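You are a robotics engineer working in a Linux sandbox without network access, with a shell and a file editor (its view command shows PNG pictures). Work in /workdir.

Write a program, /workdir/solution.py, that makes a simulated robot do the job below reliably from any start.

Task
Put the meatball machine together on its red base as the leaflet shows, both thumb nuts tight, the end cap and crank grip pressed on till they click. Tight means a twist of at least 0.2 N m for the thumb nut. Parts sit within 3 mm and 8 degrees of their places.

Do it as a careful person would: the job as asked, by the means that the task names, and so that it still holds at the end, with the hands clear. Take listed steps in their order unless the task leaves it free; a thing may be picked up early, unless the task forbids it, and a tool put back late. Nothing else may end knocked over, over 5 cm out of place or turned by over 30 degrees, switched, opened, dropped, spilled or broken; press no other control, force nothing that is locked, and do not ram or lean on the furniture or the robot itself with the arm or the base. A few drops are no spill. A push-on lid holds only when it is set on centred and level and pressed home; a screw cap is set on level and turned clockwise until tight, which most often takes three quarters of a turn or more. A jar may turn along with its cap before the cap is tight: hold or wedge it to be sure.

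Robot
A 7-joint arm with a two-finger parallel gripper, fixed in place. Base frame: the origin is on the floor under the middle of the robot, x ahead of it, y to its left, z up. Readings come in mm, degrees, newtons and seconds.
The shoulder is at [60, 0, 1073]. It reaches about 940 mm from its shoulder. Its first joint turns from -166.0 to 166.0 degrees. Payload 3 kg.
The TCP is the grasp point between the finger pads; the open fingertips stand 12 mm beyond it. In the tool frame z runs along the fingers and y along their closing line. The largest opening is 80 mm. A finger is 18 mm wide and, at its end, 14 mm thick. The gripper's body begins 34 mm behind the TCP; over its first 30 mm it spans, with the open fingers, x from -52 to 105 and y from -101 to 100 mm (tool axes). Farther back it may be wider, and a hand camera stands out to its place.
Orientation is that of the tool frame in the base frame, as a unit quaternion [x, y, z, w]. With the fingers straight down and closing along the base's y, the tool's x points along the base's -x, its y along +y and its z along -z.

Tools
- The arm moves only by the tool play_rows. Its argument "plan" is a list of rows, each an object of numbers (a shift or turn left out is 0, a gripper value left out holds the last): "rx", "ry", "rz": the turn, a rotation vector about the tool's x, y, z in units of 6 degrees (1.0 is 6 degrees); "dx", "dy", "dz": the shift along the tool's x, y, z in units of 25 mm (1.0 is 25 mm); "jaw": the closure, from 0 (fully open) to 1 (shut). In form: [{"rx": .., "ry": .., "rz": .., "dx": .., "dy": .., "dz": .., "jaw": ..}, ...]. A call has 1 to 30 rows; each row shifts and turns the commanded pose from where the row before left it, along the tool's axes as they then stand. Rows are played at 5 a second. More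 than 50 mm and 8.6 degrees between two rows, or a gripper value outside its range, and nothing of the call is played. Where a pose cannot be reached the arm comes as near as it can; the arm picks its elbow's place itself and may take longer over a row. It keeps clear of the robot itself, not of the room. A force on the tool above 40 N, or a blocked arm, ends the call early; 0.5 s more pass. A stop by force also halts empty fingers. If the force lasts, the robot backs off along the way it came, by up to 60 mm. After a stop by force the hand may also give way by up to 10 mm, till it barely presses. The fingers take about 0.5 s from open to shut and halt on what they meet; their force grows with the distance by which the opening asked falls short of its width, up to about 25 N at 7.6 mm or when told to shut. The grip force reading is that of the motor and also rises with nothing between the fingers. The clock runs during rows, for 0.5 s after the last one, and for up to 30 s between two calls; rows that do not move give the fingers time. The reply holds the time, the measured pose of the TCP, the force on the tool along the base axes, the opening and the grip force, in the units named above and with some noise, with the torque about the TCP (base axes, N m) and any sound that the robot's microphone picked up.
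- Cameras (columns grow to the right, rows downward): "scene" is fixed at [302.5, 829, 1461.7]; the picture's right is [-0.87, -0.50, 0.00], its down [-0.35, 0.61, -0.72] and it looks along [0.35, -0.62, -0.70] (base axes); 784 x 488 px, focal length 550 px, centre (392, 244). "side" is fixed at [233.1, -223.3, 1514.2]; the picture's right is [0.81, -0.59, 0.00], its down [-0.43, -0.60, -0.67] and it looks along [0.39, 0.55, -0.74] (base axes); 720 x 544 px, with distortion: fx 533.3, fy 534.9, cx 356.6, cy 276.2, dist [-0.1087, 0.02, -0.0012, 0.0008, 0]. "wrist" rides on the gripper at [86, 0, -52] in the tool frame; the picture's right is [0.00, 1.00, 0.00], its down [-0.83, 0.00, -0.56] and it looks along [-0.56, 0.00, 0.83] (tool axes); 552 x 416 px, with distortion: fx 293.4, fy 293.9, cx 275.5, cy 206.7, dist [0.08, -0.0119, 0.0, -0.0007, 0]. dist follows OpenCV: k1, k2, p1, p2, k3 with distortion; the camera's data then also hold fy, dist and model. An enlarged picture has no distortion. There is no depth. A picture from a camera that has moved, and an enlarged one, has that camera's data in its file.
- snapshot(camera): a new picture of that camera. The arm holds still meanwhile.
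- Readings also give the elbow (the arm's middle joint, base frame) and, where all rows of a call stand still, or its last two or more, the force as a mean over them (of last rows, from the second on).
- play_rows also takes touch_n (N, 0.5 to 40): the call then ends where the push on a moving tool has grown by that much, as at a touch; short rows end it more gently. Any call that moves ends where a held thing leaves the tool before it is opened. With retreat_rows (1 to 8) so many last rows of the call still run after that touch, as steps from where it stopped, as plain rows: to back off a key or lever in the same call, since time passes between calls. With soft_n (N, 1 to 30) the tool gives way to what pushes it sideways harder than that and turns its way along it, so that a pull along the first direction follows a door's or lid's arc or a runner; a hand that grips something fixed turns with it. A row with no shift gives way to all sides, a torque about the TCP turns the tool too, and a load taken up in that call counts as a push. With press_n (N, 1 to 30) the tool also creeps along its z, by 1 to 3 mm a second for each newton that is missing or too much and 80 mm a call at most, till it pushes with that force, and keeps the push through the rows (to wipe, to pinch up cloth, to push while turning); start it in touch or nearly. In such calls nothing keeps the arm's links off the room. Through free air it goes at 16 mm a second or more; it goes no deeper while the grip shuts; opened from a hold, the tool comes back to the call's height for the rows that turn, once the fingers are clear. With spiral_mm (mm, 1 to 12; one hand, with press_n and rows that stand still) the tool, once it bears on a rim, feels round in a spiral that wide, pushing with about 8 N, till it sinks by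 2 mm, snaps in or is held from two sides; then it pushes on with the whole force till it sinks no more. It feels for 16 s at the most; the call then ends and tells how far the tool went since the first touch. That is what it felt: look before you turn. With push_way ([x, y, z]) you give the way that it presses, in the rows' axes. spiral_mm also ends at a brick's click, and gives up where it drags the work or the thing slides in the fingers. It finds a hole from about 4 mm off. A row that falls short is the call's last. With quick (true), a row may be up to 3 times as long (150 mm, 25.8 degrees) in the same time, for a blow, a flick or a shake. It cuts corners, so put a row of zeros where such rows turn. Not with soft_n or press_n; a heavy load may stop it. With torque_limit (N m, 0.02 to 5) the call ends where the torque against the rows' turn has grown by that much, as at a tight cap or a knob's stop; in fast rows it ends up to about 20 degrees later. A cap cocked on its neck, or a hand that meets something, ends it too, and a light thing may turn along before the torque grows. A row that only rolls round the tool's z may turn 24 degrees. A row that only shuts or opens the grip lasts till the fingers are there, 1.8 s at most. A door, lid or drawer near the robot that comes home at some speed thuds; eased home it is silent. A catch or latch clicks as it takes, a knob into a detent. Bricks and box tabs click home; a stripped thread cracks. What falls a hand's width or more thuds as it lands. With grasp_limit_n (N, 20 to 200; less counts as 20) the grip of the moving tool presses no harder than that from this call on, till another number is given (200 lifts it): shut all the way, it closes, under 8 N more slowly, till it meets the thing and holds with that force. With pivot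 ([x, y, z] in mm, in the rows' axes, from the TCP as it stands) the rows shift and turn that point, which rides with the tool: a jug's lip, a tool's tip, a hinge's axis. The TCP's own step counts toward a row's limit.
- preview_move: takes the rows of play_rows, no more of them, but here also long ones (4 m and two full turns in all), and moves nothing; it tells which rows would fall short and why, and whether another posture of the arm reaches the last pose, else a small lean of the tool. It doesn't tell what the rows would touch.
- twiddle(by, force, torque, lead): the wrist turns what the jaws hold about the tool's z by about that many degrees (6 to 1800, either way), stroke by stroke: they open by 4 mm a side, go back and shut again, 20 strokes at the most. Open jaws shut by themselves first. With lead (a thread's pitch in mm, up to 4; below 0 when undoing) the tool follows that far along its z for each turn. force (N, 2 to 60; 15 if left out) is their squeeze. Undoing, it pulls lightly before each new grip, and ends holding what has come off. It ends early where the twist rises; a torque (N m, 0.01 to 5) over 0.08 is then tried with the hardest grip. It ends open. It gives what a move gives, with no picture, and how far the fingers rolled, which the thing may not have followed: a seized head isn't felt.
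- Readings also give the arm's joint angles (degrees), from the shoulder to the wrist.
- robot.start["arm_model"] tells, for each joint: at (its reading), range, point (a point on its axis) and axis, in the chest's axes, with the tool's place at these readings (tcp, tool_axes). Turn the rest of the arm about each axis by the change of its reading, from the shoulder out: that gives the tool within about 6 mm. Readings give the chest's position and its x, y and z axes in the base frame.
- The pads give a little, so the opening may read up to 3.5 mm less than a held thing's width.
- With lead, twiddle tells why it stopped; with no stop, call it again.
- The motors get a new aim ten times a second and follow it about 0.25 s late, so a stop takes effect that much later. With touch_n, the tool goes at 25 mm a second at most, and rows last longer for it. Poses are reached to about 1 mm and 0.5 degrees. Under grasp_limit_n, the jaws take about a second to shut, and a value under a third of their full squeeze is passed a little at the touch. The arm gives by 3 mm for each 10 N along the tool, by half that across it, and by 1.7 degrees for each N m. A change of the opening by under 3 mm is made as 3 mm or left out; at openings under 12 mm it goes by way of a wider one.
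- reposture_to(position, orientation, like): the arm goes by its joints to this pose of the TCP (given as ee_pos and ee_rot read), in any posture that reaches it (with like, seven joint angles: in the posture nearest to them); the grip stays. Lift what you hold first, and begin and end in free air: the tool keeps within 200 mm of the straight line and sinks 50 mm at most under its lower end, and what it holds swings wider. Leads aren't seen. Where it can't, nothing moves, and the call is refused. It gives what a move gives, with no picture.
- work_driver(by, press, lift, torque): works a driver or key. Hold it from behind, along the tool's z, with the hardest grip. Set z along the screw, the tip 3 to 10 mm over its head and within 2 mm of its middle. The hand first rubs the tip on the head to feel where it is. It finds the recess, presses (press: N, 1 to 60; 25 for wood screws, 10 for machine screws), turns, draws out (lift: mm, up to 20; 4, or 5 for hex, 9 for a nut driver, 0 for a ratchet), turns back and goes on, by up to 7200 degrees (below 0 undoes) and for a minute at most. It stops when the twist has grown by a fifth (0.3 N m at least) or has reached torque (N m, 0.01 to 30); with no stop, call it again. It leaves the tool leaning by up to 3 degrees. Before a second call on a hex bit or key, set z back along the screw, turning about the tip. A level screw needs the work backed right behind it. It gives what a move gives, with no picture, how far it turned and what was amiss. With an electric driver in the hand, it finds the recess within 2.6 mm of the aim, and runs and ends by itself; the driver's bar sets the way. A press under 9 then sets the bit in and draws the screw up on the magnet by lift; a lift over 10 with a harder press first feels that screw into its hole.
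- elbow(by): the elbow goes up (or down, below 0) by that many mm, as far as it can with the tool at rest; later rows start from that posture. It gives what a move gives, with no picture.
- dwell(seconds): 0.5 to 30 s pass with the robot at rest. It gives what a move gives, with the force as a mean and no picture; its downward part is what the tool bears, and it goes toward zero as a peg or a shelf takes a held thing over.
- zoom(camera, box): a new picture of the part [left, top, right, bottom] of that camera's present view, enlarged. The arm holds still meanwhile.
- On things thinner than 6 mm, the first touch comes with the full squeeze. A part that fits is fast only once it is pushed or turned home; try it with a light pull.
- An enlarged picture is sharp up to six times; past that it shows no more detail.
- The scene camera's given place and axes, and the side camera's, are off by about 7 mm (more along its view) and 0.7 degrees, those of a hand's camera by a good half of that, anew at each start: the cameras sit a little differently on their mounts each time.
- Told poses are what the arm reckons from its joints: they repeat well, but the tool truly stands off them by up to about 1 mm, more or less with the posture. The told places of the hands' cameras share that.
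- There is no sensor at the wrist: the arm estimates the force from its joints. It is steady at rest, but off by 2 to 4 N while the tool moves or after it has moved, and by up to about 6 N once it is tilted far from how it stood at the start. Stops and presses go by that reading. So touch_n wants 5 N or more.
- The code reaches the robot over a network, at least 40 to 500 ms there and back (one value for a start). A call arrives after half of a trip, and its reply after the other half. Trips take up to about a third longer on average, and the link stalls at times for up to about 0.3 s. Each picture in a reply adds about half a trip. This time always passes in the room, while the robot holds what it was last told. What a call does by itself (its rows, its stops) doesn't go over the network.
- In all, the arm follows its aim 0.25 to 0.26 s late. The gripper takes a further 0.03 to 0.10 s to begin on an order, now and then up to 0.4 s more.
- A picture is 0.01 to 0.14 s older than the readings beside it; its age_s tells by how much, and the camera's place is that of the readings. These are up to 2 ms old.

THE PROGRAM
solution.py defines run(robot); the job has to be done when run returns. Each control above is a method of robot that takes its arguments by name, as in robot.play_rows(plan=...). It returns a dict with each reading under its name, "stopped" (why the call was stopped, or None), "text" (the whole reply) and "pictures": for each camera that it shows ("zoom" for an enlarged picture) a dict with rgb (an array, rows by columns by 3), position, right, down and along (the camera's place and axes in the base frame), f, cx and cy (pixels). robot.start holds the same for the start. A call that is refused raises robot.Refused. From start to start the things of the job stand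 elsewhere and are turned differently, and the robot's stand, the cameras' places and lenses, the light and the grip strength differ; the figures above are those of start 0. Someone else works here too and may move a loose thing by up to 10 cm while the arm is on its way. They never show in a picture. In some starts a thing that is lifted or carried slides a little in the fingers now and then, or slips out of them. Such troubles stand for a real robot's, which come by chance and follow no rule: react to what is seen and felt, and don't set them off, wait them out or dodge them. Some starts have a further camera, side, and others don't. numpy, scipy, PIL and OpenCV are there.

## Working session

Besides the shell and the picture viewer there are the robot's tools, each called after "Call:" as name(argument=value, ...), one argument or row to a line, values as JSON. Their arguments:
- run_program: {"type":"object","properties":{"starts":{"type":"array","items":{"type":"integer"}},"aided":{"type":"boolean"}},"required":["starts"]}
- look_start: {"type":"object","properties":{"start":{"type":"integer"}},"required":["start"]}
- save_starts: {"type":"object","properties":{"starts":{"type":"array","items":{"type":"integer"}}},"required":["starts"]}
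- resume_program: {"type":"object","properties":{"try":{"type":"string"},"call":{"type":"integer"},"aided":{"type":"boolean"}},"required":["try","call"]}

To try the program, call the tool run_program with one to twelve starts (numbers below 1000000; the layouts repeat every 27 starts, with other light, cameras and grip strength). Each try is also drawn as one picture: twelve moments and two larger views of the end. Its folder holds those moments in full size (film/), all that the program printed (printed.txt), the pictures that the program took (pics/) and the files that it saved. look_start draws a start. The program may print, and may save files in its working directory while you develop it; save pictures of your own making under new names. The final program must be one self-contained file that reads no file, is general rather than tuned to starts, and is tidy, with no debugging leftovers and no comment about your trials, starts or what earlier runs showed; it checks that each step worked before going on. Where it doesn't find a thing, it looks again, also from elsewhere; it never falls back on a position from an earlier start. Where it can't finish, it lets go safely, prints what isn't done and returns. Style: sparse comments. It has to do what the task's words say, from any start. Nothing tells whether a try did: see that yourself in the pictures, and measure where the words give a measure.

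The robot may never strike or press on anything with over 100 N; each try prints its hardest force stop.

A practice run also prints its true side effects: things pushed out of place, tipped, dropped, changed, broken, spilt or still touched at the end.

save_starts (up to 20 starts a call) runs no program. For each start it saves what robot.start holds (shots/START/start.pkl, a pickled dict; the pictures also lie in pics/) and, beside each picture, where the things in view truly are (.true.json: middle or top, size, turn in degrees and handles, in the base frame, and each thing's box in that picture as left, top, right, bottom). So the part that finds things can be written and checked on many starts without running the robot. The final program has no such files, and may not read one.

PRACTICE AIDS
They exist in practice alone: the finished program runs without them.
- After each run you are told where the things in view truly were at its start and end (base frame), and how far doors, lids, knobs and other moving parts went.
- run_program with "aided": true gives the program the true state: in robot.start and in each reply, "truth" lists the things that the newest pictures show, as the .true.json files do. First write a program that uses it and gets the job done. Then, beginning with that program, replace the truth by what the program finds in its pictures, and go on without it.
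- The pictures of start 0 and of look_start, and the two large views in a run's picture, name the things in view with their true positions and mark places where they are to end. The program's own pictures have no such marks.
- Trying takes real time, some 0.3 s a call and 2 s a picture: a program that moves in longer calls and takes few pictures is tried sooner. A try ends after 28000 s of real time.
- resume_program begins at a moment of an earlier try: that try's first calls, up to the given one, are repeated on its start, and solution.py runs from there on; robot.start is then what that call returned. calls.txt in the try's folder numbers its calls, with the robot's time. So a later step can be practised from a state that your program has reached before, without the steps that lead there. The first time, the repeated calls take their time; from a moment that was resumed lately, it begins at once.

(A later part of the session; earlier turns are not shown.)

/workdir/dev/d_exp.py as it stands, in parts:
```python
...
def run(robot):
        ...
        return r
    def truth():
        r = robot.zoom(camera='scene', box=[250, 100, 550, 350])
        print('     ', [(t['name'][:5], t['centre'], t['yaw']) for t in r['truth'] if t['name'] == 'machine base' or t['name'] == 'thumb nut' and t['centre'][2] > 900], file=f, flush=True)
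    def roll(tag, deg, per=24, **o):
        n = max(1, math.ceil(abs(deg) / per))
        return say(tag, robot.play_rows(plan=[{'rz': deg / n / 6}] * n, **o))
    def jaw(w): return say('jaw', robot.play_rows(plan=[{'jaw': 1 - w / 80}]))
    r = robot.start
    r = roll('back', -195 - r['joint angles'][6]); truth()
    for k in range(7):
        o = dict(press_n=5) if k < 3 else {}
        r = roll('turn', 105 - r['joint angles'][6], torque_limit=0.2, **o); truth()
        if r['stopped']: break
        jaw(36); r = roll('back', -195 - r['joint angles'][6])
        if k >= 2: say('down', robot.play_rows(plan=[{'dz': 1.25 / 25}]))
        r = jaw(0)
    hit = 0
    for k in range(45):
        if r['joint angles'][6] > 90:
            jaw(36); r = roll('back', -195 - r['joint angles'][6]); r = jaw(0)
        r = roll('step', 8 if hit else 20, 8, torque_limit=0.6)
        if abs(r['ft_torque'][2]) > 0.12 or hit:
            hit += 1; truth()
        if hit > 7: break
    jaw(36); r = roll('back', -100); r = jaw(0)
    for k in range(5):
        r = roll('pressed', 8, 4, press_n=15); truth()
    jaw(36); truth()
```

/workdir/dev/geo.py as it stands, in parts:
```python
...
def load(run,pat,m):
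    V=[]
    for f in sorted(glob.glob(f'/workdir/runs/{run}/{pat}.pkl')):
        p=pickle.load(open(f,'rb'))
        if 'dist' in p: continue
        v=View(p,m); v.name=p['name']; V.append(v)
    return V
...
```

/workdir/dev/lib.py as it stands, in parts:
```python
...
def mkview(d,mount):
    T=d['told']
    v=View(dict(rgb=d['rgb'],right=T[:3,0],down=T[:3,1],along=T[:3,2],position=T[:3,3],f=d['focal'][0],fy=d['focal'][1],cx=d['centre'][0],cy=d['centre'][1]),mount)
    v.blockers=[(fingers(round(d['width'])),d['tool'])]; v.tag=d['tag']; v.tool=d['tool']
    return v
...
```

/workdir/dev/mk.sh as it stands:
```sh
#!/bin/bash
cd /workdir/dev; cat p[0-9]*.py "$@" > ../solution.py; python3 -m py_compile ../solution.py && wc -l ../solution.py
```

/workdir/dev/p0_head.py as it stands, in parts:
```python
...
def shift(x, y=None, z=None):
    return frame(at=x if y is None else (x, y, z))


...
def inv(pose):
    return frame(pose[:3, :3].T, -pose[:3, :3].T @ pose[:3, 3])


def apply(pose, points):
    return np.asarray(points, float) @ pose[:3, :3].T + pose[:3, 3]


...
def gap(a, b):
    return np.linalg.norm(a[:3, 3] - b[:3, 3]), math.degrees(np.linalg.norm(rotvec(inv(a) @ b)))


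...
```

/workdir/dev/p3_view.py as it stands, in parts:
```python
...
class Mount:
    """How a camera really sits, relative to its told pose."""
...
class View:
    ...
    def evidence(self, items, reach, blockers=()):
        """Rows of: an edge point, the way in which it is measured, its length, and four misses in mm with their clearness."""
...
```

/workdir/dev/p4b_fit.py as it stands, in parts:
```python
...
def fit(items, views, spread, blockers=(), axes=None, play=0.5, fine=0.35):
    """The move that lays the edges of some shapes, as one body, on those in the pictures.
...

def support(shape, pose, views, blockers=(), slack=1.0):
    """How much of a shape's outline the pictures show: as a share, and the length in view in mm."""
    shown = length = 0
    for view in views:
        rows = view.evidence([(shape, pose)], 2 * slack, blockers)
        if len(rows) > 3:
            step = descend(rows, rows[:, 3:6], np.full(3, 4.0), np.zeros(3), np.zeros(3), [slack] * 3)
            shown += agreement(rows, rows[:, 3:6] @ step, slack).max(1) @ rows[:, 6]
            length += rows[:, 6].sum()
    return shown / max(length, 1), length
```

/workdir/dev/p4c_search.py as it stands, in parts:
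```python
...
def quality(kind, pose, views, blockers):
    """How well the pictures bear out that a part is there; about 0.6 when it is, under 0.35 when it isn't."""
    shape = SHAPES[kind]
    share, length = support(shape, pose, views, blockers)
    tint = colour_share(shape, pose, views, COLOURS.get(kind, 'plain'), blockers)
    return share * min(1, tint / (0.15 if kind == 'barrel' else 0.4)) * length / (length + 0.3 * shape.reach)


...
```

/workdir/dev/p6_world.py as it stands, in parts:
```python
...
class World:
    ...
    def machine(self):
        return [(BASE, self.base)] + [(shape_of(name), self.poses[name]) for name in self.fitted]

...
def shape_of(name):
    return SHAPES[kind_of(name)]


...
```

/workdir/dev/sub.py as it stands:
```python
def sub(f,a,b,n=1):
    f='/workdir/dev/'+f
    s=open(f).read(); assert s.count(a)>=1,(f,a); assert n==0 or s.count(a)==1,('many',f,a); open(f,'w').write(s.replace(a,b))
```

```bash
cd /workdir; cut -c1-260 runs/013_start5/log.txt
```

```text
580/3 back [575.  194.1 952.5] q7 -194 F [-0.3 -2.6 -0.5] T [ 0.27  0.1  -0.02] w 25.1  []
      [('thumb', [576.0, 195.0, 945.0], -178.0), ('machi', [575.0, 260.0, 844.0], -90.0)]
584/21 turn [575.  194.3 946.5] q7 -96 F [ 0.3 -2.7  3. ] T [0.34 0.19 0.08] w 25.1 stopped in row 5: the torque grew by the amount asked; the commanded pose is now the measured one []
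      [('thumb', [575.0, 194.0, 939.0], 81.0), ('machi', [575.0, 260.0, 844.0], -90.0)]
586/35 step [575.2 194.4 946.4] q7 -76 F [ 1.6 -2.5 -0.3] T [0.34 0.19 0.01] w 25.1  []
587/45 step [575.3 194.4 946.3] q7 -57 F [ 1.3 -1.4  0.4] T [0.04 0.16 0.02] w 25.1  []
589/56 step [575.5 194.3 946.3] q7 -37 F [ 1.1 -1.3  1. ] T [0.05 0.14 0.01] w 25.1  []
590/66 step [575.7 194.1 946.1] q7 -17 F [-0.8 -1.5  0.2] T [ 0.11 -0.1   0.  ] w 25.1  []
592/75 step [575.8 193.9 946.1] q7 3 F [-0.2 -0.6 -1.3] T [ 0.12  0.04 -0.05] w 25.1  []
593/86 step [575.8 193.8 946. ] q7 23 F [ 0.6 -4.   0.2] T [0.27 0.14 0.09] w 25.1  []
595/96 step [575.7 193.6 945.9] q7 42 F [ 0.2 -3.5  1.5] T [ 0.27 -0.01 -0.1 ] w 25.1  []
596/106 step [575.5 193.7 946.1] q7 62 F [ 1.1 -5.4  0.7] T [ 0.32  0.07 -0.11] w 25.1  []
598/119 step [575.4 193.6 946. ] q7 82 F [ 2.4 -4.3 -1.9] T [0.26 0.15 0.05] w 25.1  []
599/130 step [575.2 193.6 946. ] q7 102 F [ 1.8 -3.4 -1.9] T [ 0.14  0.04 -0.07] w 25.1  []
600/135 jaw [574.9 194.5 946. ] q7 102 F [ 0.6 -2.3  1.3] T [0.45 0.08 0.03] w 36.1  []
604/138 back [575.2 194.2 946.2] q7 -191 F [ 0.6 -1.4 -0.4] T [0.15 0.13 0.09] w 36.1  []
605/144 jaw [575.3 194.  946.2] q7 -191 F [ 1.8 -2.8  0.6] T [0.22 0.15 0.03] w 25.1  []
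607/155 step [575.3 194.  946.1] q7 -171 F [-0.2 -3.3 -0.8] T [0.37 0.04 0.  ] w 25.1  []
608/165 step [575.3 193.7 945.8] q7 -152 F [ 0.2 -0.6  0.9] T [ 0.06  0.09 -0.05] w 25.1  []
610/175 step [575.3 193.6 945.8] q7 -132 F [ 1.  -0.5  0.6] T [0.   0.19 0.08] w 25.1  []
611/186 step [575.2 193.6 945.7] q7 -112 F [ 0.8 -3.1  0.8] T [ 0.22 -0.08 -0.03] w 25.1  []
612/197 step [575.2 193.6 945.6] q7 -92 F [-1.  -2.2 -0.2] T [0.16 0.08 0.1 ] w 25.1  []
615/214 step [575.1 193.6 945.6] q7 -72 F [ 1.2 -0.7  0.6] T [0.08 0.16 0.04] w 25.1  []
617/228 step [575.1 193.6 945.6] q7 -52 F [ 1.7 -1.4  1.2] T [ 0.15  0.17 -0.04] w 25.1  []
618/241 step [575.1 193.6 945.5] q7 -33 F [ 0.3  0.1 -3.1] T [0.06 0.   0.02] w 25.1  []
620/252 step [575.  193.6 945.5] q7 -13 F [ 0.7 -0.8 -2.5] T [0.09 0.25 0.13] w 25.1  []
      [('thumb', [575.0, 194.0, 938.0], 59.0), ('machi', [575.0, 260.0, 844.0], -90.0)]
621/264 step [575.  193.7 945.5] q7 -5 F [-1.2 -2.  -2.1] T [ 0.23 -0.01  0.05] w 25.1  []
      [('thumb', [575.0, 194.0, 938.0], 52.0), ('machi', [575.0, 260.0, 844.0], -90.0)]
623/278 step [575.  193.7 945.4] q7 3 F [-0.4 -1.8 -3.8] T [0.19 0.   0.01] w 25.1  []
      [('thumb', [575.0, 194.0, 938.0], 43.0), ('machi', [575.0, 260.0, 844.0], -90.0)]
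624/290 step [575.  193.7 945.4] q7 11 F [-0.3 -2.  -3.6] T [ 0.24  0.11 -0.08] w 25.1  []
      [('thumb', [575.0, 194.0, 938.0], 36.0), ('machi', [575.0, 260.0, 844.0], -90.0)]
626/302 step [575.  193.7 945.4] q7 18 F [-0.3 -2.8 -3. ] T [0.26 0.1  0.02] w 25.1  []
      [('thumb', [575.0, 194.0, 938.0], 28.0), ('machi', [575.0, 260.0, 844.0], -90.0)]
628/314 step [575.  193.7 945.4] q7 25 F [ 0.4 -0.7 -2.7] T [0.11 0.08 0.03] w 25.1  []
      [('thumb', [575.0, 194.0, 938.0], 20.0), ('machi', [575.0, 260.0, 844.0], -90.0)]
629/325 step [575.1 193.7 945.4] q7 34 F [ 1.8 -0.4 -2.5] T [ 0.29  0.13 -0.02] w 25.1  []
      [('thumb', [575.0, 194.0, 938.0], 11.0), ('machi', [575.0, 260.0, 844.0], -90.0)]
631/340 step [575.1 193.8 945.4] q7 41 F [ 0.8 -1.  -4.3] T [ 0.07  0.19 -0.08] w 25.1  []
      [('thumb', [575.0, 194.0, 937.0], 3.0), ('machi', [575.0, 260.0, 844.0], -90.0)]
633/350 jaw [575.2 193.8 946. ] q7 41 F [ 0.1 -1.  -0.5] T [ 0.21 -0.07  0.03] w 36.1  []
635/352 back [574.8 194.3 946.8] q7 -57 F [ 0.9 -2.4  0.1] T [0.22 0.06 0.02] w 36.1  []
636/359 jaw [575.1 194.3 946.7] q7 -57 F [ 2.5 -1.9  0. ] T [ 0.19  0.13 -0.07] w 24.7  []
638/370 pressed [575.2 194.3 946.5] q7 -49 F [-4.7 -2.6 15.2] T [-0.13  0.11  0.03] w 24.7  []
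      [('thumb', [575.0, 194.0, 937.0], -5.0), ('machi', [575.0, 260.0, 844.0], -90.0)]
639/388 pressed [575.3 194.3 946.4] q7 -41 F [-3.2 -3.1 15. ] T [0.06 0.11 0.  ] w 24.7  []
      [('thumb', [575.0, 194.0, 937.0], -13.0), ('machi', [575.0, 260.0, 844.0], -90.0)]
641/406 pressed [575.3 194.2 946.3] q7 -33 F [-4.4 -3.6 14.9] T [0.17 0.02 0.05] w 24.7  []
      [('thumb', [575.0, 194.0, 937.0], -21.0), ('machi', [575.0, 260.0, 844.0], -90.0)]
643/425 pressed [575.3 194.2 946.2] q7 -25 F [-2.9 -2.1 13.7] T [ 0.06 -0.02 -0.13] w 24.7  []
      [('thumb', [575.0, 194.0, 937.0], -29.0), ('machi', [575.0, 260.0, 844.0], -90.0)]
645/442 pressed [575.3 194.2 946.2] q7 -18 F [-3.  -2.9 17.1] T [ 0.18 -0.11  0.  ] w 24.7  []
      [('thumb', [575.0, 194.0, 937.0], -37.0), ('machi', [575.0, 260.0, 844.0], -90.0)]
647/458 jaw [575.3 194.2 946.1] q7 -17 F [-0.9 -1.5  1.5] T [ 0.17 -0.1  -0.02] w 35.7  []
      [('thumb', [575.0, 194.0, 937.0], -37.0), ('machi', [575.0, 260.0, 844.0], -90.0)]
```

```bash
cd /workdir/dev; python3 - <<'E'
s=open('d_exp.py').read()
i=s.index("    r = robot.start\n")
s=s[:i]+'''    r = robot.start
    r = roll('back', -195 - r['joint angles'][6])
    r = roll('catch', 96, 24, press_n=5); truth()
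    total = 0
    def regrip(dz):
        jaw(34); r = roll('back', -195 - 105 + (105 - q7())); 
        say('down', robot.play_rows(plan=[{'dz': dz / 25}]))
        return jaw(0)
    last = [r]
    _say = say
    def say(tag, r):
        last[0] = r; return _say(tag, r)
    def q7(): return last[0]['joint angles'][6]
    for k in range(14):
        a = q7()
        r = roll('turn', 105 - a, torque_limit=0.25); total += q7() - a; print('total', total, file=f)
        if r['stopped']:
            truth()
            if total > 1700: break
        if q7() > 90:
            if total > 1850: regrip(0.8); break
            regrip(0.8)
    truth()
    hit = 0
    for k in range(30):
        if q7() > 90: regrip(0.5)
        r = roll('step', 8 if hit else 30, 8, torque_limit=0.25 if not hit else 1.0)
        if r['stopped'] or hit:
            hit += 1
            T = [robot.play_rows(plan=[{'dz': 0}] * 2)['ft_torque'][2] for _ in range(2)]
            print('     T', T, robot.dwell(seconds=0.5)['ft_torque'], file=f); truth()
        if hit > 5: break
    jaw(34); truth()
    r = robot.twiddle(by=90, force=25, torque=0.3); say('twiddle', r); truth()
'''
open('d_exp.py','w').write(s)
E
./mk.sh d_exp.py
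```

```text
1933 ../solution.py
```

Call:
resume_program(
  try="012_start5",
  call=297,
  aided=true,
)

```text
start 5: the program ran to its end; ended at 737 s after 77 calls; force stops 0; side effects: none; picture: runs/014_start5/film.png
truly, at the start (base frame, mm): catch cup middle [358.0, 389.0, 762.0], turned 106.0 degrees; carrier plate middle [468.0, 260.0, 766.0], turned -90.0 degrees; nozzle middle [430.0, 490.0, 768.0], turned -90.0 degrees; die plate middle [650.0, 438.0, 759.0], turned 82.0 degrees; barrel middle [354.0, 509.0, 766.0], turned -37.0 degrees; feed spindle middle [563.0, 420.0, 765.0], turned 143.0 degrees; hopper middle [538.0, 586.0, 765.0], turned -174.0 degrees; bridge bar middle [402.0, 260.0, 766.0], turned -90.0 degrees; bearing bush middle [691.0, 82.0, 762.0], turned -157.0 degrees; crank middle [390.0, 109.0, 767.0], turned 141.0 degrees; thumb nut middle [552.0, 78.0, 757.0], turned 101.0 degrees; thumb nut middle [638.0, 17.0, 757.0], turned 123.0 degrees; end cap middle [430.0, -40.0, 758.0], turned -90.0 degrees; crank grip middle [564.0, 16.0, 761.0], turned 66.0 degrees; machine base middle [575.0, 260.0, 844.0], turned -90.0 degrees; blue work board middle [540.0, 260.0, 760.0], turned -90.0 degrees
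truly, at the end (base frame, mm): catch cup middle [575.0, 261.0, 783.0], turned 177.0 degrees; carrier plate middle [575.0, 260.0, 826.0], turned 90.0 degrees; nozzle middle [575.0, 260.0, 830.0], turned -135.0 degrees; barrel middle [575.0, 260.0, 865.0], turned 8.0 degrees; feed spindle middle [575.0, 260.0, 904.0], turned -135.0 degrees; hopper middle [576.0, 260.0, 898.0], turned -35.0 degrees; bridge bar middle [575.0, 260.0, 922.0], turned 90.0 degrees; bearing bush middle [575.0, 260.0, 933.0], turned -112.0 degrees; crank middle [390.0, 109.0, 767.0], turned 141.0 degrees; thumb nut middle [575.0, 194.0, 933.0], turned 150.0 degrees; thumb nut middle [638.0, 17.0, 757.0], turned 123.0 degrees; end cap middle [430.0, -40.0, 758.0], turned -90.0 degrees; crank grip middle [564.0, 16.0, 761.0], turned 66.0 degrees; machine base middle [575.0, 260.0, 844.0], turned -90.0 degrees; blue work board middle [540.0, 260.0, 760.0], turned -90.0 degrees; machine leaflet middle [872.0, 266.0, 873.0], turned -98.0 degrees
```

```bash
cd /workdir; grep -v -e ' jaw ' -e ' down ' -e ' back ' runs/014_start5/log.txt | sed -e 's/; the commanded pose is now the measured one//; s/.0,/,/g' | cut -c1-170
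```

```text
582/16 catch [574.9 194.3 946.5] q7 -100 F [-0.4 -2.1  4.1] T [0.2  0.16 0.07] w 25.1  []
      [('thumb', [575, 194, 939.0], 84.0), ('machi', [575, 260, 844.0], -90.0)]
586/41 turn [575.  193.6 945.8] q7 102 F [ 0.4 -0.4  3.1] T [ 0.17  0.02 -0.01] w 25.1  []
total 201.6
599/107 turn [575.2 194.  943.2] q7 100 F [-1.1 -1.6  1.3] T [ 0.23 -0.32  0.01] w 25.1  []
total 492.1
613/168 turn [575.  194.2 942.4] q7 99 F [ 0.6 -1.  -2.9] T [ 0.36  0.1  -0.13] w 25.5  []
total 781.3
627/222 turn [575.  193.9 942.1] q7 100 F [ 0.5 -1.4 -0.5] T [ 0.18 -0.08 -0.1 ] w 25.1  []
total 1071.6
640/284 turn [575.  193.9 940.9] q7 100 F [ 1.2 -0.7  0.1] T [ 0.11  0.13 -0.02] w 24.7  []
total 1361.3
651/338 turn [574.8 194.1 940.8] q7 100 F [ 3.1 -1.8  0.2] T [ 0.32  0.23 -0.06] w 24.7  []
total 1651.1
662/395 turn [574.9 193.9 939. ] q7 100 F [-0.5 -0.6 -2.3] T [ 0.15 -0.17  0.04] w 25.1  []
total 1940.6
      [('thumb', [575, 194, 933.0], -91.0), ('machi', [575, 260, 844.0], -90.0)]
673/431 step [574.9 193.7 939.2] q7 -161 F [ 1.5 -1.8  2.2] T [ 0.08  0.19 -0.07] w 25.1  []
675/446 step [574.8 193.7 939.1] q7 -131 F [ 0.8 -1.   1.3] T [0.11 0.15 0.13] w 25.1  []
677/466 step [574.8 193.7 939. ] q7 -101 F [ 0.2  0.2 -1.9] T [0.11 0.05 0.1 ] w 25.1  []
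679/481 step [574.8 193.8 939.7] q7 -72 F [-0.7 -1.4 -0.7] T [ 0.17  0.05 -0.09] w 25.1  []
680/494 step [575.  194.  939.6] q7 -65 F [-1.1 -1.3  0.7] T [ 0.15 -0.14 -0.12] w 24.7 stopped in row 3: the torque grew by the amount asked []
     T [-0.01, 0.03] [0.19, -0.19, 0.02]
      [('thumb', [575, 194, 933.0], 161.0), ('machi', [575, 260, 844.0], -90.0)]
686/555 step [575.  194.2 939.5] q7 -58 F [ 0.1 -1.8  3.5] T [0.11 0.09 0.36] w 24.7  []
     T [0.31, 0.25] [0.24, 0.08, 0.16]
      [('thumb', [575, 194, 933.0], 155.0), ('machi', [575, 260, 844.0], -90.0)]
692/607 step [575.1 194.2 939.4] q7 -50 F [ 0.4 -1.3  4.4] T [0.17 0.03 0.34] w 25.1  []
     T [0.19, 0.21] [0.08, -0.04, 0.09]
      [('thumb', [575, 194, 933.0], 150.0), ('machi', [575, 260, 844.0], -90.0)]
697/653 step [575.1 194.1 939.2] q7 -42 F [ 1.  -2.3  4. ] T [0.41 0.07 0.19] w 25.5  []
     T [0.13, 0.12] [0.37, -0.13, 0.07]
      [('thumb', [575, 194, 933.0], 150.0), ('machi', [575, 260, 844.0], -90.0)]
702/699 step [575.1 194.2 939. ] q7 -34 F [ 0.7 -1.5  3.5] T [0.22 0.1  0.03] w 25.1  []
     T [-0.03, 0.0] [0.24, 0.19, -0.14]
      [('thumb', [575, 194, 933.0], 150.0), ('machi', [575, 260, 844.0], -90.0)]
708/747 step [574.9 193.9 938.9] q7 -26 F [ 0.4 -2.5  1.6] T [0.32 0.05 0.16] w 24.7  []
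     T [0.01, 0.1] [0.17, 0.01, 0.0]
      [('thumb', [575, 194, 933.0], 150.0), ('machi', [575, 260, 844.0], -90.0)]
      [('thumb', [575, 194, 933.0], 150.0), ('machi', [575, 260, 844.0], -90.0)]
736/942 twiddle [574.8 193.9 938.7] q7 36 F [ 0.8 -3.7  0.7] T [0.43 0.16 0.03] w 38.8 the twist at the wrist rose to the torque asked for []
      [('thumb', [575, 194, 933.0], 150.0), ('machi', [575, 260, 844.0], -90.0)]
```

```bash
cd /workdir/dev; python3 - <<'E'
from sub import sub
sub('p4b_fit.py','''def support(shape, pose, views, blockers=(), slack=1.0):
    """How much of a shape's outline the pictures show: as a share, and the length in view in mm."""
    shown = length = 0
    for view in views:
        rows = view.evidence([(shape, pose)], 2 * slack, blockers)''','''def support(items, views, blockers=(), slack=1.0):
    """How much of some shapes' outline the pictures show: as a share, and the length in view in mm."""
    shown = length = 0
    for view in views:
        rows = view.evidence(items, 2 * slack, blockers)''')
sub('p4c_search.py',"support(shape, pose, views, blockers)","support([(shape, pose)], views, blockers)")
E
cat >> lib.py <<'E'
def loadv(run,n):
    m=pickle.load(open(f'/workdir/runs/{run}/v{n:03d}.pkl','rb')); mt=Mount(); mt.fix=m['fix']
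    m['rgb']=cv2.imdecode(m['png'],1); v=mkview(m,mt)
    w=World(m.get('board',m['base'])); w.base=m['base']; w.poses=dict(m['poses']); w.fitted=list(m['fitted'])
    if m['held']: v.blockers.append((shape_of(m['held'][0]),m['tool']@m['held'][1]))
    return v,w,m
E
cat > t.py <<'E'
from lib import *
for run in ('009_start5','010_start5','012_start5'):
  for f in sorted(glob.glob(f'/workdir/runs/{run}/v*.pkl')):
    n=int(f[-7:-4]); v,w,m=loadv(run,n)
    if np.linalg.norm(apply(inv(w.base),m['tool'][:3,3])[:2])>90 or (run[2]=='9' and (n<14 or n>27)): continue
    M=w.machine(); o=f'{run[:3]} {n} {len(M)} z{m["tool"][2,3]-750:.0f}'
    for off in ((0,0,0),(5,3,0),(-14,9,0),(60,40,0)):
        Mo=[(s,shift(off)@T) for s,T in M]; o+=' |'
        for sp in ((.01,.01,.3,1.5,1.5,.5),(.01,.01,4,10,10,.5)):
            d=fit(Mo,[v],sp,play=.2); sh,L=support([(s,d@T) for s,T in Mo],[v])
            o+=f' {sh:.2f}/{gap(d@Mo[0][1],w.base)[0]:.1f}'
    print(o,'L%d'%L,flush=True)
E
python3 t.py
```

```text
009 14 1 z228 | 0.44/0.7 0.44/0.7 | 0.23/3.9 0.44/0.7 | 0.05/16.8 0.44/0.7 | 0.08/70.9 0.08/63.9 L1938
009 15 1 z48 | 0.49/0.3 0.49/0.3 | 0.36/3.8 0.49/0.3 | 0.11/19.1 0.49/0.3 | 0.02/71.5 0.14/85.0 L492
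009 16 2 z230 | 0.55/0.2 0.55/0.2 | 0.25/4.1 0.55/0.2 | 0.09/17.8 0.55/0.2 | 0.08/72.3 0.08/66.0 L1827
009 20 2 z213 | 0.60/0.6 0.60/0.7 | 0.17/4.2 0.60/0.7 | 0.06/15.2 0.26/34.1 | 0.10/74.7 0.10/72.6 L1503
009 21 2 z206 | 0.58/0.5 0.58/0.5 | 0.19/4.0 0.58/0.5 | 0.06/18.0 0.58/0.5 | 0.10/75.0 0.10/66.5 L1638
009 22 3 z214 | 0.62/0.2 0.62/0.2 | 0.22/3.3 0.62/0.2 | 0.09/13.8 0.62/0.2 | 0.03/70.9 0.12/83.3 L1635
009 26 3 z227 | 0.58/0.6 0.58/0.6 | 0.17/5.0 0.58/0.6 | 0.09/15.3 0.58/0.6 | 0.03/73.2 0.14/70.2 L2259
009 27 3 z110 | 0.61/0.3 0.61/0.4 | 0.12/5.8 0.61/0.4 | 0.09/16.2 0.61/0.4 | 0.08/70.6 0.13/70.7 L987
010 4 3 z235 | 0.55/0.5 0.55/0.5 | 0.22/4.5 0.55/0.5 | 0.15/13.7 0.55/0.5 | 0.09/69.3 0.08/71.2 L2487
010 5 3 z118 | 0.59/0.3 0.59/0.3 | 0.40/2.8 0.59/0.3 | 0.18/15.8 0.44/3.2 | 0.07/72.4 0.12/59.3 L1431
010 6 3 z118 | 0.56/0.3 0.56/0.3 | 0.40/2.9 0.56/0.3 | 0.17/15.9 0.31/12.0 | 0.06/71.8 0.13/57.7 L1416
010 7 4 z235 | 0.58/0.7 0.58/0.7 | 0.26/4.8 0.58/0.7 | 0.16/14.0 0.58/0.7 | 0.07/70.4 0.08/69.8 L2988
010 11 4 z229 | 0.56/0.6 0.56/0.6 | 0.23/3.8 0.56/0.6 | 0.12/15.6 0.56/0.6 | 0.06/71.3 0.06/57.0 L2688
010 12 4 z129 | 0.61/0.3 0.61/0.3 | 0.23/4.3 0.61/0.3 | 0.12/14.5 0.61/0.3 | 0.06/70.9 0.11/83.1 L1419
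010 13 4 z129 | 0.60/0.3 0.60/0.3 | 0.22/4.2 0.60/0.3 | 0.15/13.9 0.60/0.3 | 0.06/71.8 0.12/82.0 L1431
010 14 5 z230 | 0.61/0.8 0.61/0.8 | 0.24/3.8 0.61/0.8 | 0.13/16.0 0.61/0.8 | 0.06/72.6 0.07/57.8 L2856
010 18 5 z230 | 0.48/0.2 0.48/0.1 | 0.45/1.9 0.48/0.2 | 0.10/17.8 0.48/0.2 | 0.06/70.1 0.10/49.2 L3032
010 19 5 z128 | 0.54/0.6 0.54/0.5 | 0.34/4.0 0.54/0.5 | 0.11/15.9 0.54/0.5 | 0.13/69.7 0.25/59.7 L1239
010 20 6 z230 | 0.58/0.2 0.58/0.2 | 0.38/3.1 0.58/0.2 | 0.11/18.1 0.58/0.2 | 0.06/69.7 0.10/63.7 L3288
010 24 6 z271 | 0.34/1.1 0.37/3.5 | 0.19/6.0 0.45/5.0 | 0.14/17.5 0.24/24.6 | 0.00/72.1 0.00/72.1 L0
010 25 6 z210 | 0.42/0.5 0.42/0.5 | 0.23/6.5 0.42/0.5 | 0.19/14.9 0.38/2.1 | 0.45/72.6 0.30/54.6 L159
010 26 7 z271 | 0.48/0.3 0.49/1.0 | 0.38/4.4 0.48/2.2 | 0.26/16.2 0.44/4.6 | 0.00/72.1 0.00/72.1 L0
012 4 7 z267 | 0.59/0.7 0.59/0.7 | 0.25/3.9 0.59/0.7 | 0.10/13.8 0.59/0.7 | 0.03/70.6 0.09/87.3 L2739
012 5 7 z188 | 0.60/0.2 0.60/0.2 | 0.30/2.7 0.60/0.2 | 0.13/15.2 0.60/0.2 | 0.05/70.9 0.14/68.0 L1536
012 6 8 z266 | 0.64/0.3 0.64/0.4 | 0.26/3.9 0.64/0.4 | 0.10/14.3 0.64/0.4 | 0.04/69.4 0.08/67.0 L1791
012 10 8 z244 | 0.59/0.6 0.58/0.7 | 0.32/4.5 0.58/0.7 | 0.16/15.3 0.58/0.7 | 0.07/68.9 0.07/65.5 L1641
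012 11 8 z231 | 0.58/0.4 0.58/0.4 | 0.28/3.6 0.58/0.4 | 0.15/16.0 0.58/0.4 | 0.08/68.6 0.07/65.0 L1707
012 12 9 z243 | 0.60/0.4 0.60/0.4 | 0.21/3.8 0.60/0.4 | 0.07/16.8 0.60/0.4 | 0.09/68.7 0.14/90.9 L2484
012 16 9 z253 | 0.51/0.5 0.51/0.5 | 0.23/4.2 0.51/0.5 | 0.08/18.8 0.51/0.5 | 0.07/71.0 0.09/65.4 L3251
012 17 9 z246 | 0.55/0.7 0.55/0.7 | 0.55/0.8 0.55/0.7 | 0.10/14.9 0.55/0.7 | 0.08/72.4 0.10/70.8 L2770
012 18 9 z246 | 0.51/0.2 0.51/0.2 | 0.22/4.6 0.51/0.2 | 0.08/15.7 0.51/0.2 | 0.07/71.4 0.08/72.1 L3200
012 19 9 z246 | 0.56/0.3 0.56/0.3 | 0.22/3.6 0.56/0.3 | 0.11/15.5 0.56/0.3 | 0.07/70.8 0.10/68.8 L2791
012 20 10 z253 | 0.54/0.4 0.54/0.4 | 0.23/3.4 0.54/0.4 | 0.10/15.6 0.54/0.4 | 0.05/71.5 0.10/66.0 L3478
012 24 10 z244 | 0.50/0.7 0.50/0.7 | 0.29/3.0 0.50/0.7 | 0.09/18.4 0.50/0.7 | 0.10/70.5 0.13/62.1 L1149
012 25 10 z213 | 0.54/0.5 0.54/0.4 | 0.25/4.4 0.54/0.4 | 0.09/15.1 0.54/0.4 | 0.11/73.4 0.38/75.2 L63
012 26 11 z252 | 0.58/0.4 0.58/0.4 | 0.56/1.3 0.58/0.4 | 0.09/15.1 0.58/0.4 | 0.08/73.5 0.08/81.4 L3015
012 30 11 z245 | 0.50/0.8 0.50/0.8 | 0.20/3.5 0.50/0.9 | 0.09/17.8 0.50/0.8 | 0.06/70.0 0.08/65.1 L1017
012 31 11 z214 | 0.55/0.7 0.55/0.6 | 0.24/4.1 0.55/0.7 | 0.11/15.9 0.55/0.6 | 0.09/70.5 0.11/64.7 L650
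012 32 12 z253 | 0.11/2.6 0.49/19.6 | 0.10/4.0 0.49/19.6 | 0.37/19.1 0.49/19.6 | 0.08/71.8 0.08/85.7 L3886
012 36 12 z244 | 0.12/2.9 0.52/18.5 | 0.12/6.1 0.52/18.5 | 0.33/18.2 0.52/18.4 | 0.09/75.4 0.09/68.6 L2661
012 37 12 z235 | 0.11/1.3 0.55/18.6 | 0.13/4.8 0.55/18.4 | 0.32/18.1 0.55/18.4 | 0.07/72.6 0.05/83.0 L2329
012 38 13 z243 | 0.13/3.3 0.48/19.1 | 0.11/3.2 0.48/19.2 | 0.46/19.0 0.48/19.1 | 0.08/75.1 0.08/79.4 L3452
```

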